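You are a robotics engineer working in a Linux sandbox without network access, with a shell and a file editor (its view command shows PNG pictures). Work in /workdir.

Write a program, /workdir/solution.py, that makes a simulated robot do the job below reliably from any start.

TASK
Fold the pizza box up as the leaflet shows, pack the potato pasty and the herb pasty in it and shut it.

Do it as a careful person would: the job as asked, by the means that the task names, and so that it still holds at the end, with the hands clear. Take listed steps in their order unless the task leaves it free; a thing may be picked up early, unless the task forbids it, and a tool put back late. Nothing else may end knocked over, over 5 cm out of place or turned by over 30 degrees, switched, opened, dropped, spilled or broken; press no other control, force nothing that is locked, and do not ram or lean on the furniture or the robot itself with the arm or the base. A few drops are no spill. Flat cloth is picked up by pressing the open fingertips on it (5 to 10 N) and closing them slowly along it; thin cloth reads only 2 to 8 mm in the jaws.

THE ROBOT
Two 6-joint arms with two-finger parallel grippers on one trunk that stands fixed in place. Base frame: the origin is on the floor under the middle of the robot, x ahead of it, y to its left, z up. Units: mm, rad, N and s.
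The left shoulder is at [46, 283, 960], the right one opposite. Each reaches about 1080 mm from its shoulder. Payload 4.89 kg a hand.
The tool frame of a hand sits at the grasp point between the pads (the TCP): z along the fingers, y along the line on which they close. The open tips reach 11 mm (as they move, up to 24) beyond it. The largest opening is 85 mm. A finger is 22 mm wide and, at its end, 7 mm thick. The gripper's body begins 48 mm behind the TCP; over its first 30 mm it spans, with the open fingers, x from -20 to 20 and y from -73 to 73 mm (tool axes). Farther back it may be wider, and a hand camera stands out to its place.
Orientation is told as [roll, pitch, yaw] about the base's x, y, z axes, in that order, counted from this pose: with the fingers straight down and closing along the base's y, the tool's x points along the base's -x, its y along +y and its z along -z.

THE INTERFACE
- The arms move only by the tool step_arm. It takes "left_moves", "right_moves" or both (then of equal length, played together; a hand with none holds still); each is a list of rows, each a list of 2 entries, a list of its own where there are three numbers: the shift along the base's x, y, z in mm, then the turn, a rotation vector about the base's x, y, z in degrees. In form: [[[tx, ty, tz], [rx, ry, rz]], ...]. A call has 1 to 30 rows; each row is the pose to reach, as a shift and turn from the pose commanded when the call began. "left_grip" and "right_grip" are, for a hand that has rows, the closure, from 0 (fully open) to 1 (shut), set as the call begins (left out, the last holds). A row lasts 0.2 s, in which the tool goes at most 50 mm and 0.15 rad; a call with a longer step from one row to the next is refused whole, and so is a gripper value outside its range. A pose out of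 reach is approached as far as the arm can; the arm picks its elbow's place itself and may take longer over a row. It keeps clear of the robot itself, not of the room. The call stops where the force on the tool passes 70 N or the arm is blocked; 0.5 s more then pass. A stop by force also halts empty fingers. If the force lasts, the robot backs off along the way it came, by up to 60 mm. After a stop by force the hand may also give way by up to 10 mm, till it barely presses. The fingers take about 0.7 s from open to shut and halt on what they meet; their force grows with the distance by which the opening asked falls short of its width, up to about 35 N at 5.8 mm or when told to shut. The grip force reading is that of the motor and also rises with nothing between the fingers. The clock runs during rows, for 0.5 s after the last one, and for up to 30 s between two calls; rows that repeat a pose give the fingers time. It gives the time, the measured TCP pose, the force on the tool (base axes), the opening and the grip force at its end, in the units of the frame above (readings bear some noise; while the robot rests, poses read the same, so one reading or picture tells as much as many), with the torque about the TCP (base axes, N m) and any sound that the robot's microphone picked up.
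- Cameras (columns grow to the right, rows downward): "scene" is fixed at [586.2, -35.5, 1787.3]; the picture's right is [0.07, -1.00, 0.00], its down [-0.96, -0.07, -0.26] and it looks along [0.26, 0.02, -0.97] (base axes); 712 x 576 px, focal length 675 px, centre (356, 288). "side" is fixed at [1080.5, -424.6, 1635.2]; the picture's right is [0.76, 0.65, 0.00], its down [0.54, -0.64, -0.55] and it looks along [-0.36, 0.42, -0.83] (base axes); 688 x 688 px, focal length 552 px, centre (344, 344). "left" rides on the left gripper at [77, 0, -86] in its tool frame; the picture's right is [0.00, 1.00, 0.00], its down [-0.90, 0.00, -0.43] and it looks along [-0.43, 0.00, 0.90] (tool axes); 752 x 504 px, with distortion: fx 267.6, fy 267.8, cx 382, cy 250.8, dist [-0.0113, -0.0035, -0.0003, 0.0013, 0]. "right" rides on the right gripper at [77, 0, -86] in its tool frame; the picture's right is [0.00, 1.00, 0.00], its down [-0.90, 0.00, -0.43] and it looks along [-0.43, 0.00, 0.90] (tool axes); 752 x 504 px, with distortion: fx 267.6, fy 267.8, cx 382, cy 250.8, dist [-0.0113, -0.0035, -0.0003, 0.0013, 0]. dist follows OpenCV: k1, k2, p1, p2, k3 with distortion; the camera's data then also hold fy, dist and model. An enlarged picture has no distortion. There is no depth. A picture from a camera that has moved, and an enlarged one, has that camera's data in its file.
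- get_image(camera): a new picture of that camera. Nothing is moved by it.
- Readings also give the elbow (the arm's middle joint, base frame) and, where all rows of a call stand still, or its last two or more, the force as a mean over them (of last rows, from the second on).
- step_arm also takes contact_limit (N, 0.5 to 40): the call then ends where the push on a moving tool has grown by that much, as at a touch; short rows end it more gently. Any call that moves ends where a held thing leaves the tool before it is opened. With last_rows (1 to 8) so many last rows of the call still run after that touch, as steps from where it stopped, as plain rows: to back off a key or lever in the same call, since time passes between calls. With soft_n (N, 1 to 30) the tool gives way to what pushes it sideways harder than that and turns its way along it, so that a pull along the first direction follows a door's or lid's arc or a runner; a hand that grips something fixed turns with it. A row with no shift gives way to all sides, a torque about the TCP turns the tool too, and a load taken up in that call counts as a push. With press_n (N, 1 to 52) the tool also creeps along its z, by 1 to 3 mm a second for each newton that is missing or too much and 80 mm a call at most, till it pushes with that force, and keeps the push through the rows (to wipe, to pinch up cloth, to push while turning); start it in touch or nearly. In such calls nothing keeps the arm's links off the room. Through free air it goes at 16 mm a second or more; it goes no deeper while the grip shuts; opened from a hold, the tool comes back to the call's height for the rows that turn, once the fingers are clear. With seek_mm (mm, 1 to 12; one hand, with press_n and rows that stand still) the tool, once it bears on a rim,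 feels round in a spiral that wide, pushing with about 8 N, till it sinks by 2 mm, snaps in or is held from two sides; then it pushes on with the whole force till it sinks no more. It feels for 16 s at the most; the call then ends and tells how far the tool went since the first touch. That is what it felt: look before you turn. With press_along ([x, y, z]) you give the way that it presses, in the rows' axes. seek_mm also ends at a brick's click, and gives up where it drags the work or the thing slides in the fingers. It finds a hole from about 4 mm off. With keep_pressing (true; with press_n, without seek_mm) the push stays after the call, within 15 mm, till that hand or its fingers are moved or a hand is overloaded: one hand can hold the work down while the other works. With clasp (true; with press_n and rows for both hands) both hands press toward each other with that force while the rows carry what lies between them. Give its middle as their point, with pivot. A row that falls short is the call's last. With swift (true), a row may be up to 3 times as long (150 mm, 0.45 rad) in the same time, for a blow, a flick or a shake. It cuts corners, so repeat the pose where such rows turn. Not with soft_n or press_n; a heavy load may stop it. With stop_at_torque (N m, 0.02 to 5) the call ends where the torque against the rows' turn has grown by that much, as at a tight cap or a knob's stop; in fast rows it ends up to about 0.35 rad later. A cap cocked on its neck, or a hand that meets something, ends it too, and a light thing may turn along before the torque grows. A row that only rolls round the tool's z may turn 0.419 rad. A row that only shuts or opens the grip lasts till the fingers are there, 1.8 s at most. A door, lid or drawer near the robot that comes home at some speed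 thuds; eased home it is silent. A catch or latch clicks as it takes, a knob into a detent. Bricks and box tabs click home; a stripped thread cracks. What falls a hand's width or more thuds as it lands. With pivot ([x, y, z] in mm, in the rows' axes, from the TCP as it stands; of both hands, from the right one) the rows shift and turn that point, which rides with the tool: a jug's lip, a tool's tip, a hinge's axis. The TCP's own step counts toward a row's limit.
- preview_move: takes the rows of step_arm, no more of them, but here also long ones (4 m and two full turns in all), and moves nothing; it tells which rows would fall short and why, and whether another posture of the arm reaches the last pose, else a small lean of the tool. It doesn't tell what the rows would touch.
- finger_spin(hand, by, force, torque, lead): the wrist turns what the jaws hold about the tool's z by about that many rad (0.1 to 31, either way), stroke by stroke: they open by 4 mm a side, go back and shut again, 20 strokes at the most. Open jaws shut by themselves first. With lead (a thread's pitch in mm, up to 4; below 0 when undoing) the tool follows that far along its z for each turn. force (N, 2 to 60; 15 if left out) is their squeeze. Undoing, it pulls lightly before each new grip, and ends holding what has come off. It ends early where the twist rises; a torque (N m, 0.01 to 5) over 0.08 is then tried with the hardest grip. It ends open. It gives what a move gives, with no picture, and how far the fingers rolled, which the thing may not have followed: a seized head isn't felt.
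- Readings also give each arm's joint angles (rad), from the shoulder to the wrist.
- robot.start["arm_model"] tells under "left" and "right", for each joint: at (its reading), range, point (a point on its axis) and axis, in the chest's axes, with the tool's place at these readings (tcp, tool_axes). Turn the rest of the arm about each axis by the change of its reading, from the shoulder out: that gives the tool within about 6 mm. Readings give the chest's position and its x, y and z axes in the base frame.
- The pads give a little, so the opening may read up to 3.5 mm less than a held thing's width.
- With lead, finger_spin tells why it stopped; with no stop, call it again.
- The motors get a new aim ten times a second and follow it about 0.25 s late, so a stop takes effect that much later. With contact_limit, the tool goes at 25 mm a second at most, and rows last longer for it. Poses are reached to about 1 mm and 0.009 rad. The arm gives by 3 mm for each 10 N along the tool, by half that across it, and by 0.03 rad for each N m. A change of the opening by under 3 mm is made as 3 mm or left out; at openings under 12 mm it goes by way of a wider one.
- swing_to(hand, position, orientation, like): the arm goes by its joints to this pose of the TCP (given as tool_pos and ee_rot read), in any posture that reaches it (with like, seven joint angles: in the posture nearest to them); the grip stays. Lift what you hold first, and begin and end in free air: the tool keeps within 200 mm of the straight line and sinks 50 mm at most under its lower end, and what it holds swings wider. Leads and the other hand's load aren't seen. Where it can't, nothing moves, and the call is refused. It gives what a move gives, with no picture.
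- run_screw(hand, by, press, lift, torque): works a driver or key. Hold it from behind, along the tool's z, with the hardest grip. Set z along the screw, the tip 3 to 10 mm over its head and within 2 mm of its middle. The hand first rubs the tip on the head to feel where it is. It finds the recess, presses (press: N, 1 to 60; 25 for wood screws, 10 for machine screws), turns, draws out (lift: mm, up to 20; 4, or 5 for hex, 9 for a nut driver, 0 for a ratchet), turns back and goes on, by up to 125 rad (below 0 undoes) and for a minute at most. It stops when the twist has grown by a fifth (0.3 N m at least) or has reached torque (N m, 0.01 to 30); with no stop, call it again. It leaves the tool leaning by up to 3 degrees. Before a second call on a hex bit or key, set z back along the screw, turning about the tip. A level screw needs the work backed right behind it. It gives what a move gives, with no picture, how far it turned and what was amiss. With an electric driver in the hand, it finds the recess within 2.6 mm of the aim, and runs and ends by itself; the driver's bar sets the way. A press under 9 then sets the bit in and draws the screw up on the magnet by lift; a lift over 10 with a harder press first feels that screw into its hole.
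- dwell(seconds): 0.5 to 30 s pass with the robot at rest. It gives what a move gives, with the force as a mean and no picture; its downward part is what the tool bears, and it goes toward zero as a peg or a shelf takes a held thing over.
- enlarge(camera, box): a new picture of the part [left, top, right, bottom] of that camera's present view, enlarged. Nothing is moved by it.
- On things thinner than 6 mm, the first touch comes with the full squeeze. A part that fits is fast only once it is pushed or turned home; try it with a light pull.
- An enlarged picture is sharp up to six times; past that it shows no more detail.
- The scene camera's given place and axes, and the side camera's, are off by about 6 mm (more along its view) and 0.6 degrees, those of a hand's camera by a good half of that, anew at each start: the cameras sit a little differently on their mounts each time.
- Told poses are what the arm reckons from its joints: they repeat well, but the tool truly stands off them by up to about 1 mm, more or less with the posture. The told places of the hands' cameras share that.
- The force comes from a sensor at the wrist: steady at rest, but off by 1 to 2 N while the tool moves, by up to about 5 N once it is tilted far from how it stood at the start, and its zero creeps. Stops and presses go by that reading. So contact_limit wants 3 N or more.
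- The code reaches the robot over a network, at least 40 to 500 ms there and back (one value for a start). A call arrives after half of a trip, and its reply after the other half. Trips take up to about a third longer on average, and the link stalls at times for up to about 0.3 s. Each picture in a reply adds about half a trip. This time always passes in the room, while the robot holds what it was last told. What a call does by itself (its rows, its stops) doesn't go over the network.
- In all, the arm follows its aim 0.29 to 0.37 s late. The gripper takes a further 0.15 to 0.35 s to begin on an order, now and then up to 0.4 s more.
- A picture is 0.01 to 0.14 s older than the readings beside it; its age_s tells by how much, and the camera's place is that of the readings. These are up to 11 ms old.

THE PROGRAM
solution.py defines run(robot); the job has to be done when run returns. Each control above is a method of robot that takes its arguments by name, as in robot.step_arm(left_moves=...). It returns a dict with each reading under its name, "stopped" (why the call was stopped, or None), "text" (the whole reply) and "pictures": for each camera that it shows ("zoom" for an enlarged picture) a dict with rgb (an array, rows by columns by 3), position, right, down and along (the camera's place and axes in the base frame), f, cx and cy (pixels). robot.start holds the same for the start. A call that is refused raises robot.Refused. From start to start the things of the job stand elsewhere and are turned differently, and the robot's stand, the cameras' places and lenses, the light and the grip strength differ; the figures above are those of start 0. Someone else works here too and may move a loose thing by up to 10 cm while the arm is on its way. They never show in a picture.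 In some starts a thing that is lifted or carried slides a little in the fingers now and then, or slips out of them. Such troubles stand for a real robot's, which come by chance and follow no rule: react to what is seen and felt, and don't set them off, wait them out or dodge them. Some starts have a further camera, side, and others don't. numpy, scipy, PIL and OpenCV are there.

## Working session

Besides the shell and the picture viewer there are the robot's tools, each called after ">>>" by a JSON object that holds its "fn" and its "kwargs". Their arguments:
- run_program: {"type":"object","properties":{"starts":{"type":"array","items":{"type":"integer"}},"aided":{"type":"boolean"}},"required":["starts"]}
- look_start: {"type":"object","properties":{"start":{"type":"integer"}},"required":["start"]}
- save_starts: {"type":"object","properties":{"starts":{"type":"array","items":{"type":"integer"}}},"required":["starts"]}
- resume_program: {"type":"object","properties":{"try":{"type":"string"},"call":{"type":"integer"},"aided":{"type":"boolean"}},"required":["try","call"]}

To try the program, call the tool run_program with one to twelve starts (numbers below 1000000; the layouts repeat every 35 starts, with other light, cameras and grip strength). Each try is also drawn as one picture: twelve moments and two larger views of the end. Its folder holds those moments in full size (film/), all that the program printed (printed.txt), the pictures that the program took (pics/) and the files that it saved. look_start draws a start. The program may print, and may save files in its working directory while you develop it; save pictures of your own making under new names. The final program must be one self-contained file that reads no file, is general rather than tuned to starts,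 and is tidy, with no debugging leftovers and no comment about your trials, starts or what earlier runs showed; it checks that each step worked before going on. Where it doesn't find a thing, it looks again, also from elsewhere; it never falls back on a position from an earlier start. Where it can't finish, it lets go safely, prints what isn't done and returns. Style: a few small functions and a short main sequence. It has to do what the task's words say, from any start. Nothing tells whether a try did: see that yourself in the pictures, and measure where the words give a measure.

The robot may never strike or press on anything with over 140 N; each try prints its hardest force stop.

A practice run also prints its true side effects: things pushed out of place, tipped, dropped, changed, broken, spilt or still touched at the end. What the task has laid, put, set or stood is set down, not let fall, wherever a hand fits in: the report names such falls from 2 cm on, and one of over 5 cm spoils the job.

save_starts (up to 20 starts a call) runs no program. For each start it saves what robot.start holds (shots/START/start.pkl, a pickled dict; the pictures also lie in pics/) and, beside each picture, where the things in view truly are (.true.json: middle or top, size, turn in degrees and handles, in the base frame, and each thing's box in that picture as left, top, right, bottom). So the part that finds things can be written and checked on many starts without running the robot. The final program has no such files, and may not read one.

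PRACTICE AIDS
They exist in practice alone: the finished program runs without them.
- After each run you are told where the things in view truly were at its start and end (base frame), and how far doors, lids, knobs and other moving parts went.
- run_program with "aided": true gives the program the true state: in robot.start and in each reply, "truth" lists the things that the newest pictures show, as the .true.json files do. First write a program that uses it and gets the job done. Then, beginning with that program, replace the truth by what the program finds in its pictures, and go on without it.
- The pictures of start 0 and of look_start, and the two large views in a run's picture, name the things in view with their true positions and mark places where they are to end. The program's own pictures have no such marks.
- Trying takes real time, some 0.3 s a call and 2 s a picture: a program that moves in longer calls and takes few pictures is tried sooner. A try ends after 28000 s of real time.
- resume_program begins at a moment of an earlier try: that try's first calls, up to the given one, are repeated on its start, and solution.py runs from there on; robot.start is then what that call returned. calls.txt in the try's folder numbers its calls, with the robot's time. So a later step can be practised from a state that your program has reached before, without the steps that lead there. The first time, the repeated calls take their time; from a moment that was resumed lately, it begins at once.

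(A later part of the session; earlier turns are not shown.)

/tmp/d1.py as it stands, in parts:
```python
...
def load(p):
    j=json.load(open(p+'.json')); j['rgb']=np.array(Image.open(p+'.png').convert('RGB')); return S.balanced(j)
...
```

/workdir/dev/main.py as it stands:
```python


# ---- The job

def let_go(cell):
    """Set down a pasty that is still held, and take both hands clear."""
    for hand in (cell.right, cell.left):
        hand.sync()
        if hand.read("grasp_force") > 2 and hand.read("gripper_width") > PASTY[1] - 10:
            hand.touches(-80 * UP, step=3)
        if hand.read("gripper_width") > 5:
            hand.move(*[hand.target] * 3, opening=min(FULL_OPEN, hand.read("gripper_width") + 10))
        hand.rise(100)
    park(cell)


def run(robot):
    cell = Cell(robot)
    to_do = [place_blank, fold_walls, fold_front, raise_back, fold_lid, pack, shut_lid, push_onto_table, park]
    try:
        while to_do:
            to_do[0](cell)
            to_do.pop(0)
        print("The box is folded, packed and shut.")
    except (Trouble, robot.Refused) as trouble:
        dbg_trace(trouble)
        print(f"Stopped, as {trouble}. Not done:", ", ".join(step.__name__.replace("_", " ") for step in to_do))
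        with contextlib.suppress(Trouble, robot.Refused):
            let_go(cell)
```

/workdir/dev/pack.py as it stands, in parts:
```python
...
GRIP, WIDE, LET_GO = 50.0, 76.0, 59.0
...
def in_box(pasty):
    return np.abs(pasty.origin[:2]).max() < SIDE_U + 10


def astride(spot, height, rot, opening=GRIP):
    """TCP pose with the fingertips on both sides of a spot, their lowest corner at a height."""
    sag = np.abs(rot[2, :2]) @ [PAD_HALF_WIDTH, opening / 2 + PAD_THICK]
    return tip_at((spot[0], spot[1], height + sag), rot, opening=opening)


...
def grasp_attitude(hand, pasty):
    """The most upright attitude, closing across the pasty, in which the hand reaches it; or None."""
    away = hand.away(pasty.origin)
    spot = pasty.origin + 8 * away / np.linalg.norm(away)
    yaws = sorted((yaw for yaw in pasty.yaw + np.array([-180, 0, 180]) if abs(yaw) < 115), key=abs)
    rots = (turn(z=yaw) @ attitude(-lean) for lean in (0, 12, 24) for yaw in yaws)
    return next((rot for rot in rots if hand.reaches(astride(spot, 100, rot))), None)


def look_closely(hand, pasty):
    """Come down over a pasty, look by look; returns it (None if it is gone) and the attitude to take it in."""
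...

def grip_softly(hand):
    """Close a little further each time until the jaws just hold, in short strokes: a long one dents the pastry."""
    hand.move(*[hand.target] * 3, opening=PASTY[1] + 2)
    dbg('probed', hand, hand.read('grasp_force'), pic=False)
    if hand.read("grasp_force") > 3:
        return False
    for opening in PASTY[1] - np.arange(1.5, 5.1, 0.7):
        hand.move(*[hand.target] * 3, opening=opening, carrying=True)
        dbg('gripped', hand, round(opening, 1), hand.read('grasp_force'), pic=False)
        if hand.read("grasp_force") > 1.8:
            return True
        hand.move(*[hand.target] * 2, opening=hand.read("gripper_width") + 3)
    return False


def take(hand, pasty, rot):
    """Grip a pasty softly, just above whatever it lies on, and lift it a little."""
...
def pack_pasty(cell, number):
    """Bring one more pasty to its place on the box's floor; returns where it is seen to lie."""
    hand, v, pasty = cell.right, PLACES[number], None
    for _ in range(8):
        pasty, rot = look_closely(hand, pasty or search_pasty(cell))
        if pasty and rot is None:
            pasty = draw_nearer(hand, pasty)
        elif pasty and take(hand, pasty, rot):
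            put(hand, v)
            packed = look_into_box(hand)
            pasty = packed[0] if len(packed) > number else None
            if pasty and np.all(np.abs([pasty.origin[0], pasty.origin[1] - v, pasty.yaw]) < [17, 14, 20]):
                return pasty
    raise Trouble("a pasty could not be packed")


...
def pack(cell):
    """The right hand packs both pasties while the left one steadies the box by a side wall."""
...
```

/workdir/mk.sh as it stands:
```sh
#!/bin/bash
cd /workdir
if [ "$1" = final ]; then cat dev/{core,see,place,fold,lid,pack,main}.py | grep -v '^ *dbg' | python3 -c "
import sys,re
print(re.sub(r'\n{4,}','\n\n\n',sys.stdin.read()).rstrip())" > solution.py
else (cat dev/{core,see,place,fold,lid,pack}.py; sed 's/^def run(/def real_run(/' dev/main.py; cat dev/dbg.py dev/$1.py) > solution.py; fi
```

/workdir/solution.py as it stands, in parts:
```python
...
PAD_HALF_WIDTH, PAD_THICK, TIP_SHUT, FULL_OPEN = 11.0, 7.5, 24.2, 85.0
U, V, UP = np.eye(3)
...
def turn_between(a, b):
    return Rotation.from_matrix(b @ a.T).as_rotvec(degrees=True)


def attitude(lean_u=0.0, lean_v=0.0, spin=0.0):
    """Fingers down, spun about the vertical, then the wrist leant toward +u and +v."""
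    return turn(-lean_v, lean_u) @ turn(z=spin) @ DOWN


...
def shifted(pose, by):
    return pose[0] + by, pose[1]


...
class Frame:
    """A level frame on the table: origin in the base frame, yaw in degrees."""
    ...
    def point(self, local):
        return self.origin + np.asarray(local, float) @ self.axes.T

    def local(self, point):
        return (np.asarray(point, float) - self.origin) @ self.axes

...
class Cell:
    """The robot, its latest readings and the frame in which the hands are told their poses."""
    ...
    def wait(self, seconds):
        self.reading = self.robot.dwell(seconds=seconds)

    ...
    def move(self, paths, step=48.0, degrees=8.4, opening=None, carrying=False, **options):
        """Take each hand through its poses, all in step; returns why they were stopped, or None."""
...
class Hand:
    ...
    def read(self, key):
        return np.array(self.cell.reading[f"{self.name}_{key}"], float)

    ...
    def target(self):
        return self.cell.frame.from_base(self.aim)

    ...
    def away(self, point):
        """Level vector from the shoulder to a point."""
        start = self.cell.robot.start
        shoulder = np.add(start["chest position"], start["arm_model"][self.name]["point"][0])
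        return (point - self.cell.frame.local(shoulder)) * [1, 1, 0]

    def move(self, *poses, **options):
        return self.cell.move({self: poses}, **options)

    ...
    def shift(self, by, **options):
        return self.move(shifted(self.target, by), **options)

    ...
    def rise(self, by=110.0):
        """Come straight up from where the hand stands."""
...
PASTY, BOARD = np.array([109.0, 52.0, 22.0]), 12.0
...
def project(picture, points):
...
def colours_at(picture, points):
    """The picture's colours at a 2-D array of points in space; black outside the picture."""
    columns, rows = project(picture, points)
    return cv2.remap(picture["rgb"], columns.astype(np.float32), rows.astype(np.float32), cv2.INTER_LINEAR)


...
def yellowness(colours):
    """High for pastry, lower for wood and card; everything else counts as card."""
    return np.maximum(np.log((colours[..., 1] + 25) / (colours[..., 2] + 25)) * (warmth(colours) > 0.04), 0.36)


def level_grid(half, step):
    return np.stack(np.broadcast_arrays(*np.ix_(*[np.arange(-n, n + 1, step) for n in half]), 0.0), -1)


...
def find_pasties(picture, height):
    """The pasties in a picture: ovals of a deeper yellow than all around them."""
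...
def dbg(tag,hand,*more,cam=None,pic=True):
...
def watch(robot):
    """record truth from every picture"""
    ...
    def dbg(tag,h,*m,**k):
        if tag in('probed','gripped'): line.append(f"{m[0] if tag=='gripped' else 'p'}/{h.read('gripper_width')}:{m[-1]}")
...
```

View /tmp/m.png

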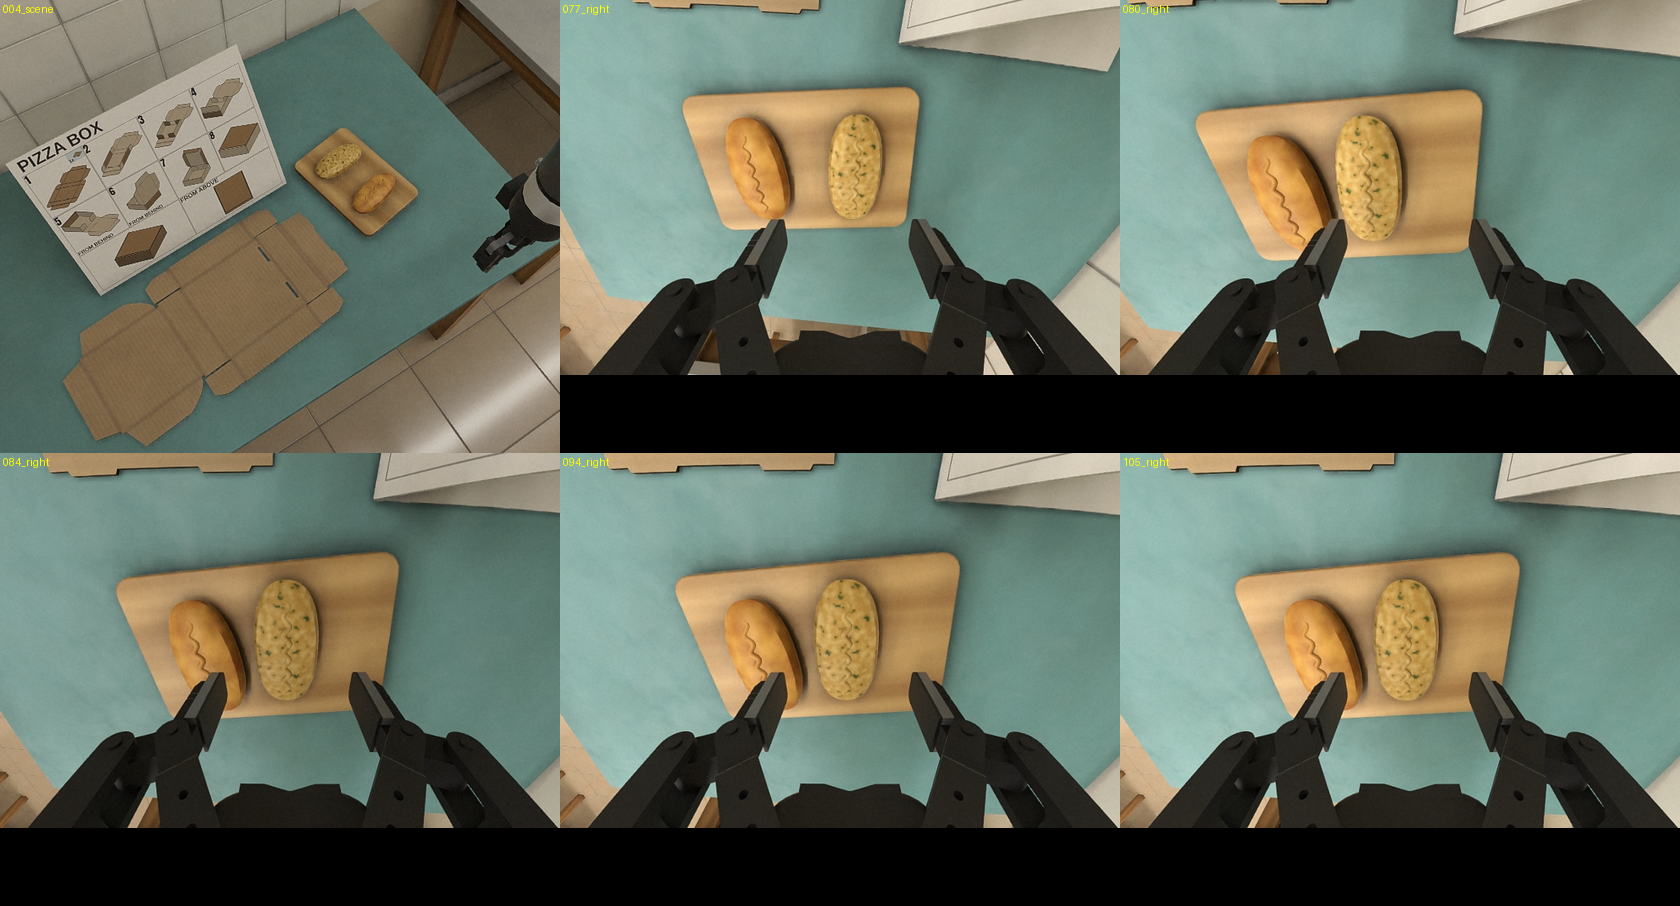

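View /tmp/m2.png

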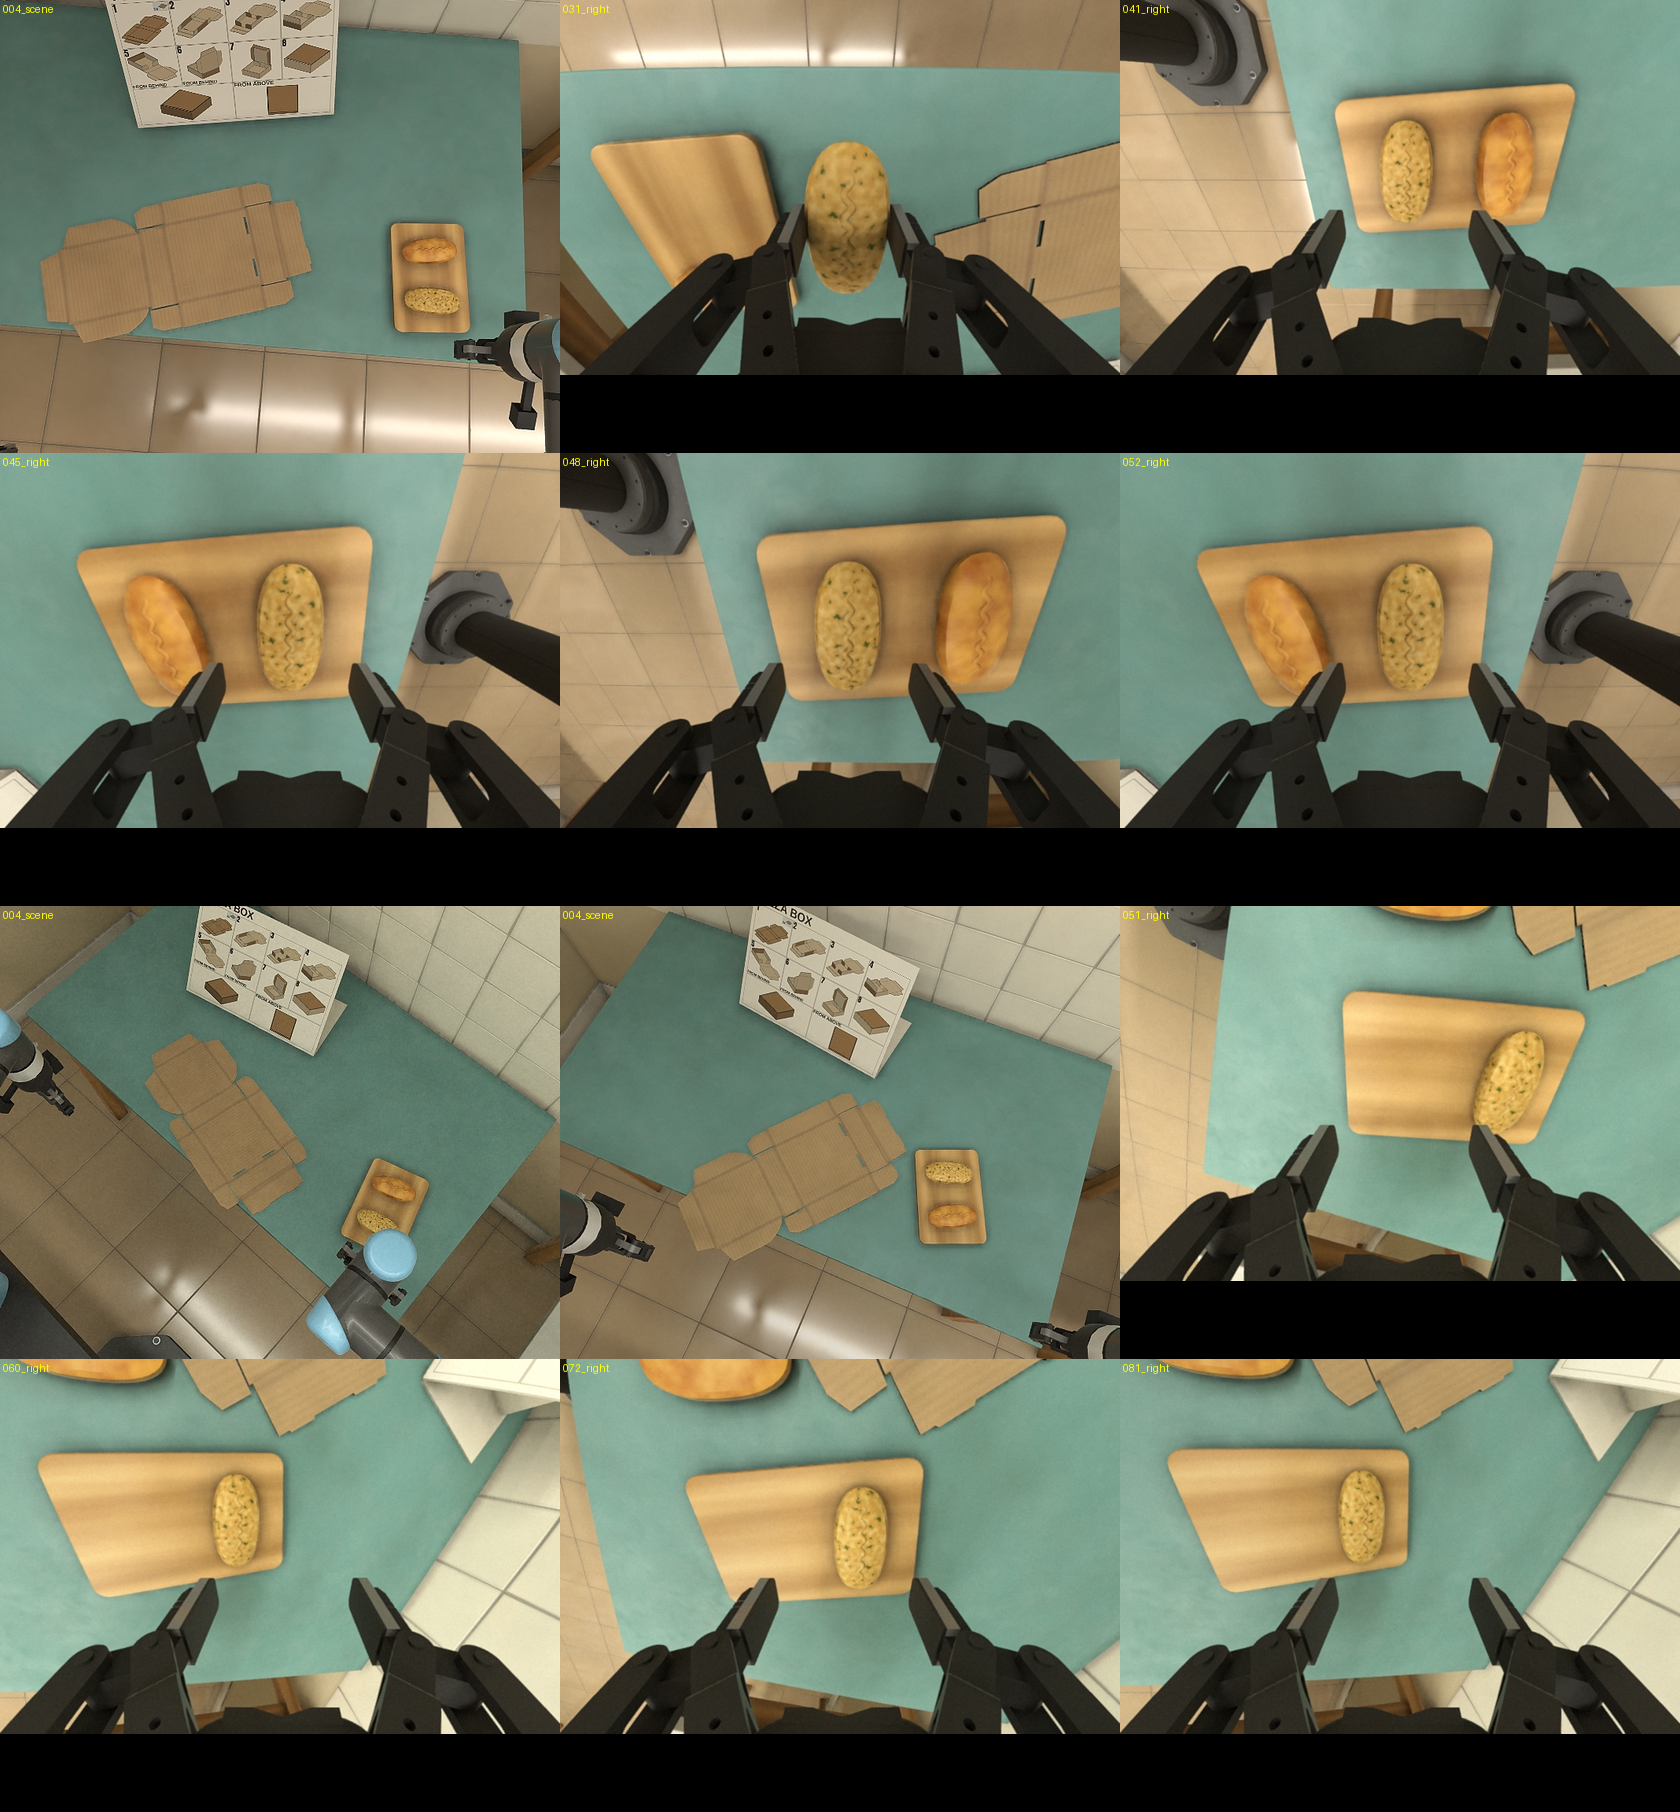

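```bash
cd /workdir && cat /tmp/d1.py; ./mk.sh full; cat > /tmp/d3.py <<'E'
import sys; sys.path.insert(0,'/workdir'); sys.path.insert(0,'/tmp')
exec(open('/tmp/d1.py').read().split('\nfor ')[0])
from solution import *
for n in ('077','080','084','094'):
    p=load(f'/workdir/runs/044_start14/pics/{n}_right')
    print(n,[(f.origin.round(0),round(f.yaw)) for f in find_pasties(p,763)])
E
python3 /tmp/d3.py; sed -n 55,70p runs/044_start14/calls.txt
```

```text
import sys,json,numpy as np,cv2
sys.path.insert(0,'/workdir'); import solution as S
from PIL import Image
def load(p):
    j=json.load(open(p+'.json')); j['rgb']=np.array(Image.open(p+'.png').convert('RGB')); return S.balanced(j)
if __name__=='__main__':
    out=[]
    for n in ('319_right','324_right','316_scene','298_right'):
        pic=load('/workdir/runs/040_start5/pics/'+n)
        rough=S.Frame((807,-164,763),45) if n[0]=='3' else S.Frame((935,-233,763),87)
        grid=S.level_grid((84,54),1.0); col=S.colours_at(pic,rough.point(grid))
        y=S.ndimage.gaussian_filter(S.yellowness(col),1.5); r=np.linalg.norm(grid/(S.PASTY/2),axis=-1)
        print(n,np.quantile(y[r<.8],[.05,.5]).round(3),np.quantile(y[np.abs(r-1.45)<.15],[.3,.6,.75,.85,.95]).round(3),S.find_pasties(pic,763))
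        out.append(np.vstack([col.clip(0,255),np.dstack([((y-.35)*600).clip(0,255)]*3)]))
    Image.fromarray(np.hstack(out).astype(np.uint8)).resize((109*8,169*4)).save('/tmp/m.png')
319_right [0.6 0.6] [0.4 0.4 0.4 0.4 0.4] [<solution.Frame object at 0x7f4cdb525350>]
324_right [0.6 0.6] [0.4 0.4 0.4 0.4 0.4] [<solution.Frame object at 0x7f4cdbf81550>]
316_scene [0.4 0.6] [0.4 0.4 0.4 0.4 0.5] [<solution.Frame object at 0x7f4cdbeb3e70>, <solution.Frame object at 0x7f4cdb51a410>]
298_right [0.5 0.6] [0.4 0.4 0.4 0.4 0.4] [<solution.Frame object at 0x7f4cdc6eef10>]
077 [(array([ 856., -279.,  763.]), -76), (array([ 949., -262.,  763.]), -83)]
080 [(array([ 853., -275.,  763.]), -82), (array([ 919., -258.,  763.]), -84)]
084 [(array([ 918., -259.,  763.]), -84)]
094 [(array([ 919., -259.,  763.]), -84)]
55 96.2 s step_arm
56 98.3 s step_arm
57 100.7 s step_arm
58 102.3 s step_arm
59 102.8 s preview_move
60 105.0 s step_arm
61 105.5 s get_image
62 106.7 s preview_move
63 108.0 s step_arm
64 108.5 s get_image
65 109.7 s preview_move
66 111.1 s step_arm
67 111.6 s get_image
68 113.9 s step_arm
69 116.6 s step_arm
70 118.1 s step_arm
```

```bash
cd /workdir && cat > /tmp/d3.py <<'E'
import sys,glob; sys.path.insert(0,'/workdir'); sys.path.insert(0,'/tmp')
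from d1 import load
from solution import *
from multiprocessing import Pool
np.set_printoptions(precision=2,suppress=True,linewidth=200)
def one(f):
    p=load(f[:-4]); out=[]
    z=p['position'][2]
    if not 880<z<960: return out
    for q in find_pasties(p,763):
        c,r=project(p,q.origin)
        if abs(c-p['cx'])>25 or r>330: continue
        def y(a,b,half): return np.median(yellowness(colours_at(p,q.point(level_grid(half,1.0)+[a,b,0]))))
        out.append((f[14:],round(z),y(0,0,(30,12)),y(0,47,(11,3)),y(0,-47,(11,3))))
    return out
fs=sorted(glob.glob('/workdir/runs/04[04]_*/pics/*_right.png'))
with Pool(8) as P: R=sum(P.map(one,fs),[])
print(len(fs),len(R))
R.sort(key=lambda r:-max(r[3:]))
for r in R[:25]: print(r[0],r[1],np.array(r[2:]))
print(np.quantile([r[2] for r in R],[0,.05,.5,1]))
E
nproc; time python3 /tmp/d3.py
```

```text
2
298 177
044_start14/pics/105_right.png 907 [0.56 0.44 0.69]
044_start14/pics/091_right.png 947 [0.55 0.44 0.69]
044_start14/pics/094_right.png 907 [0.56 0.43 0.69]
044_start14/pics/101_right.png 947 [0.55 0.43 0.67]
044_start14/pics/084_right.png 908 [0.55 0.43 0.67]
044_start15/pics/010_right.png 907 [0.65 0.46 0.38]
040_start13/pics/239_right.png 907 [0.57 0.46 0.44]
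040_start13/pics/236_right.png 947 [0.56 0.46 0.41]
040_start11/pics/223_right.png 946 [0.57 0.46 0.45]
044_start15/pics/007_right.png 946 [0.65 0.46 0.39]
044_start15/pics/029_right.png 947 [0.65 0.46 0.37]
044_start16/pics/076_right.png 947 [0.57 0.45 0.46]
044_start16/pics/138_right.png 907 [0.57 0.45 0.46]
040_start13/pics/272_right.png 948 [0.64 0.46 0.43]
044_start16/pics/079_right.png 908 [0.57 0.45 0.46]
044_start16/pics/053_right.png 947 [0.64 0.42 0.46]
044_start15/pics/032_right.png 907 [0.65 0.46 0.38]
040_start11/pics/226_right.png 906 [0.57 0.46 0.45]
044_start16/pics/030_right.png 947 [0.64 0.42 0.46]
040_start13/pics/275_right.png 907 [0.64 0.46 0.44]
040_start11/pics/263_right.png 945 [0.65 0.45 0.46]
040_start11/pics/266_right.png 906 [0.64 0.45 0.46]
040_start14/pics/228_right.png 947 [0.63 0.46 0.38]
044_start15/pics/072_right.png 946 [0.57 0.46 0.4 ]
044_start16/pics/034_right.png 907 [0.64 0.43 0.46]
[0.54 0.54 0.6  0.65]
real	1m6.187s
user	2m5.086s
sys	0m3.956s
```

```bash
cd /workdir && python3 - <<'E'
import re
p='dev/pack.py'; s=open(p).read()
s=s.replace('''    yaws = sorted((yaw for yaw in pasty.yaw + np.array([-180, 0, 180]) if abs(yaw) < 115), key=abs)
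''','''    yaws = sorted((yaw for yaw in pasty.yaw + np.array([-180, 0, 180]) if abs(yaw) < 115),
                  key=lambda yaw: np.linalg.norm(turn_between(hand.target[1], attitude(spin=yaw))))
''')
s=s.replace('''def grip_softly(hand):''','''def draw_clear(hand, pasty, rot):
    """If the other pasty is in a finger's way, straddle this one from an end and draw it aside; tells whether it was."""
    picture = hand.picture()

    def is_pastry(along, across):
        spots = pasty.point(level_grid((PAD_HALF_WIDTH, 3), 1.0) + [along, across, 0])
        return np.median(yellowness(colours_at(picture, hand.cell.frame.point(spots)))) > 0.505

    side = next((side for side in (1, -1) if is_pastry(0, 47 * side)), None)
    if side:
        end = min((-72, 72), key=lambda end: (is_pastry(end, 40 * side), hand.away(pasty.origin) @ pasty.axes[:, 0] * end))
        spots = pasty.point([(end, -2 * side, 0), (0, -2 * side, 0), (0, -30 * side, 0), (0, -27 * side, 0)])
        hand.move(astride(spots[0], 45, rot, LET_GO), opening=LET_GO)
        hand.move(*[astride(spot, BOARD + 4, rot, LET_GO) for spot in spots], step=10)
        dbg('drawn clear', hand)
        hand.rise(60)
    return bool(side)


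def grip_softly(hand):''')
s=s.replace('''        hand.move(*[hand.target] * 3, opening=opening, carrying=True)
''','''        if hand.move(*[hand.target] * 3, opening=opening, carrying=True):
            hand.cell.wait(1)
''')
s=s.replace('''opening=hand.read("gripper_width") + 3)
    return False''','''opening=min(hand.read("gripper_width"), PASTY[1]) + 3)
    return False''')
s=s.replace('''        elif pasty and take(hand, pasty, rot):''','''        elif pasty and (in_box(pasty) or not draw_clear(hand, pasty, rot)) and take(hand, pasty, rot):''')
open(p,'w').write(s)
E
cat > dev/t12.py <<'E'
def main(robot):
    robot=watch(robot); cell=Cell(robot); hand=cell.right
    cell.frame=Frame((650,99,740))
    pasty=Frame(cell.frame.local((919,-259,763)),-84)
    for n in range(3):
        p,rot=look_closely(hand,pasty); pasty=p
        if draw_clear(hand,p,rot): continue
        print(take(hand,p,rot)); dbg('held',hand)
        hand.move(astride(p.origin,BOARD+8,rot),step=30,carrying=True); hand.shift(-7*UP,contact_limit=3,step=2,carrying=True)
        hand.move(*[shifted(hand.target,UP)]*3,opening=LET_GO); hand.rise(90); break
E
./mk.sh t12; python3 -m py_compile solution.py
```

```text
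(no output)
```

>>> {"fn": "resume_program", "kwargs": {"try": "044_start14", "call": 64, "aided": true}}

```text
start 14: the program ran to its end; ended at 154 s after 31 calls; force stops 0; side effects: none; picture: runs/045_start14/film.png
truly, at the start (base frame, mm): pizza box middle [804.0, 46.0, 741.0], turned 5.0 degrees; potato pasty middle [848.0, -280.0, 763.0], turned -75.0 degrees; pizza box inside top [804.0, 48.0, 743.0], turned 5.0 degrees; herb pasty middle [947.0, -262.0, 763.0], turned -84.0 degrees; pizza box left lid wing middle [688.0, 257.0, 741.0], turned to 0.0 degrees (shut 90.0, open 0.0); pizza box left back ear middle [688.0, 147.0, 741.0], turned to 0.0 degrees (shut 90.0, open 0.0); pizza box lid middle [784.0, 262.0, 741.0], turned to 0.0 degrees (shut 90.0, open 0.0); pizza box back wall middle [794.0, 157.0, 741.0], turned to -0.0 degrees (shut 90.0, open 0.0); pizza box lid flap middle [775.0, 363.0, 741.0], turned to 0.0 degrees (shut 90.0, open 0.0); pizza box left side middle [698.0, 36.0, 741.0], turned to 0.0 degrees (shut 90.0, open 0.0); pizza box right lid wing middle [880.0, 274.0, 741.0], turned to 0.0 degrees (shut 90.0, open 0.0); pizza box right back ear middle [899.0, 166.0, 741.0], turned to 0.0 degrees (shut 90.0, open 0.0); pizza box right side middle [910.0, 56.0, 741.0], turned to 0.0 degrees (shut 90.0, open 0.0); pizza box left front ear middle [708.0, -76.0, 741.0], turned to -0.0 degrees (shut 90.0, open 0.0); pizza box front wall middle [814.0, -65.0, 741.0], turned to -0.0 degrees (shut 90.0, open 0.0); pizza box wall top middle [816.0, -93.0, 741.0], turned to -0.0 degrees (shut 90.0, open 0.0)
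truly, at the end (base frame, mm): pizza box middle [804.0, 46.0, 741.0], turned 5.0 degrees; potato pasty middle [853.0, -278.0, 763.0], turned -75.0 degrees; pizza box inside top [804.0, 48.0, 743.0], turned 5.0 degrees; herb pasty middle [944.0, -255.0, 763.0], turned -90.0 degrees; cooling board middle [898.0, -271.0, 746.0], turned -80.0 degrees; pizza box inner wall middle [819.0, -120.0, 741.0], turned to 0.0 degrees (shut 90.0, open 0.0); pizza box right front ear middle [920.0, -56.0, 741.0], turned to -0.0 degrees (shut 90.0, open 0.0); pizza box wall top middle [816.0, -93.0, 741.0], turned to -0.0 degrees (shut 90.0, open 0.0); pizza box front wall middle [814.0, -65.0, 741.0], turned to -0.0 degrees (shut 90.0, open 0.0); pizza box left front ear middle [708.0, -76.0, 741.0], turned to -0.0 degrees (shut 90.0, open 0.0); pizza box right side middle [910.0, 56.0, 741.0], turned to 0.0 degrees (shut 90.0, open 0.0); pizza box leaflet middle [1049.0, 66.0, 873.0], turned -87.0 degrees; pizza box left lid wing middle [688.0, 257.0, 741.0], turned to 0.0 degrees (shut 90.0, open 0.0); pizza box left side middle [698.0, 36.0, 741.0], turned to 0.0 degrees (shut 90.0, open 0.0); pizza box lid flap middle [775.0, 363.0, 741.0], turned to 0.0 degrees (shut 90.0, open 0.0); pizza box lid middle [784.0, 262.0, 741.0], turned to 0.0 degrees (shut 90.0, open 0.0)
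truly, parts that move: pizza box left lid wing turns from 90 (shut) to 0 (open) degrees: 0 at the start, 0 to 0 on the way, 0 at the end; pizza box left back ear turns from 90 (shut) to 0 (open) degrees: 0 at the start, 0 to 0 on the way, 0 at the end; pizza box lid turns from 90 (shut) to 0 (open) degrees: 0 at the start, 0 to 0 on the way, 0 at the end; pizza box back wall turns from 90 (shut) to 0 (open) degrees: -0 at the start, -0 to -0 on the way, -0 at the end; pizza box lid flap turns from 90 (shut) to 0 (open) degrees: 0 at the start, 0 to 0 on the way, 0 at the end; pizza box left side turns from 90 (shut) to 0 (open) degrees: 0 at the start, 0 to 0 on the way, 0 at the end; pizza box right lid wing turns from 90 (shut) to 0 (open) degrees: 0 at the start, 0 to 0 on the way, 0 at the end; pizza box right back ear turns from 90 (shut) to 0 (open) degrees: 0 at the start, 0 to 0 on the way, 0 at the end
111s see  [ 205 -376] -74 (p err [ 0 -3  0] 1) [ 268 -357] -84 (h err [-1 -2  0] 0)
114s see  [ 268 -357] -84 (h err [-1 -1  0] 0)
121s drawn clear: e=[-0.1  0.7  0.5] F=[-0.3  0.1  0.1] w=59.2 box [154 -53   1] 5
126s see  [ 205 -375] -74 (p err [ 0 -3  0] 1) [ 294 -353] -89 (h err [ 0 -2  0] 1)
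129s see  [ 293 -353] -90 (h err [ 0 -2  0] -0)
135s felt: e=[-0.7 -0.2  0. ] F=[0.3 0.6 1.3] w=76.5  12.0
139s probed: e=[-0.5 -0.  -0.3] F=[-0.   0.2 -0.5] w=54.4  0.1
141s gripped: e=[-0.5 -0.  -0.2] F=[-0.1  0.2 -0.3] w=51.2  50.5 1.3
144s gripped: e=[-0.5 -0.  -0. ] F=[ 0.   0.3 -0.2] w=50.9  49.8 1.9
True
146s held: e=[-0.4 -0.2 -0.4] F=[ 0.4  0.3 -1.1] w=50.9 box [154 -53   1] 5
```

```bash
cd /workdir && python3 - <<'E'
p='dev/pack.py'; s=open(p).read()
old=s[s.index('def draw_clear('):s.index('def grip_softly(')]
new='''def draw_clear(hand, pasty, rot):
    """Straddle a pasty from an end and draw it aside if the other one is in a finger's way; tells whether it was."""
    picture, outward = hand.picture(), hand.away(pasty.origin) @ pasty.axes[:, 0]

    def is_pastry(along, across):
        spots = pasty.point(level_grid((PAD_HALF_WIDTH, 3), 1.0) + [along, across, 0])
        return np.median(yellowness(colours_at(picture, hand.cell.frame.point(spots)))) > 0.505

    side = next((side for side in (1, -1) if is_pastry(0, 47 * side)), None)
    if side is None or in_box(pasty):
        return False
    end = min((-72, 72), key=lambda end: (is_pastry(end, 40 * side), end * outward))
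    spots = pasty.point([(end, -2 * side, 0), (0, -2 * side, 0), (0, -30 * side, 0), (0, -27 * side, 0)])
    hand.move(astride(spots[0], 45, rot, LET_GO), opening=LET_GO)
    hand.move(*[astride(spot, BOARD + 4, rot, LET_GO) for spot in spots], step=10)
    dbg('drawn clear', hand)
    hand.rise(60)
    return True


'''
s=s.replace(old,new).replace("elif pasty and (in_box(pasty) or not draw_clear(hand, pasty, rot)) and take(","elif pasty and not draw_clear(hand, pasty, rot) and take(")
open(p,'w').write(s)
E
./mk.sh full; D=2 python3 dev/mock.py 620 170 730 170 | tail -5; ./mk.sh final; python3 dev/lint.py; python3 -m py_compile solution.py; grep -c dbg solution.py; awk 'length>120' solution.py; cp solution.py dev/final_046.py
```

```text
1274 936 hand.move(shifted(start, 65 * U), shifted(start, 5  el1.51 lim1.2 s1.0 gap190 low82 | el1.21 lim1.0 s1.0 gap190 low82 2s
1274 937 hand.rise()                                         el1.48 lim1.2 s1.0 gap142 low119 | el1.17 lim1.1 s1.0 gap144 low119 1s
1274 939 hand.travel(on_shut_lid(hand, SIDE_U + 22, 0, 70))  el0.80 lim1.0 s1.0 gap145 low193 | el0.76 lim0.9 s1.0 gap164 low192 1s
1274 940 if not lid_is_down(hand, SIDE_U + 22):              el0.79 lim1.0 s1.0 gap162 low145 | el0.75 lim0.9 s1.0 gap181 low144 6s
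1274 470 cell.travel({hand: [((hand.aim[0][0], hand.aim[0][  el0.56 lim1.0 s1.0 gap154 low257 | el0.56 lim0.9 s1.0 gap164 low254 3s
0
```

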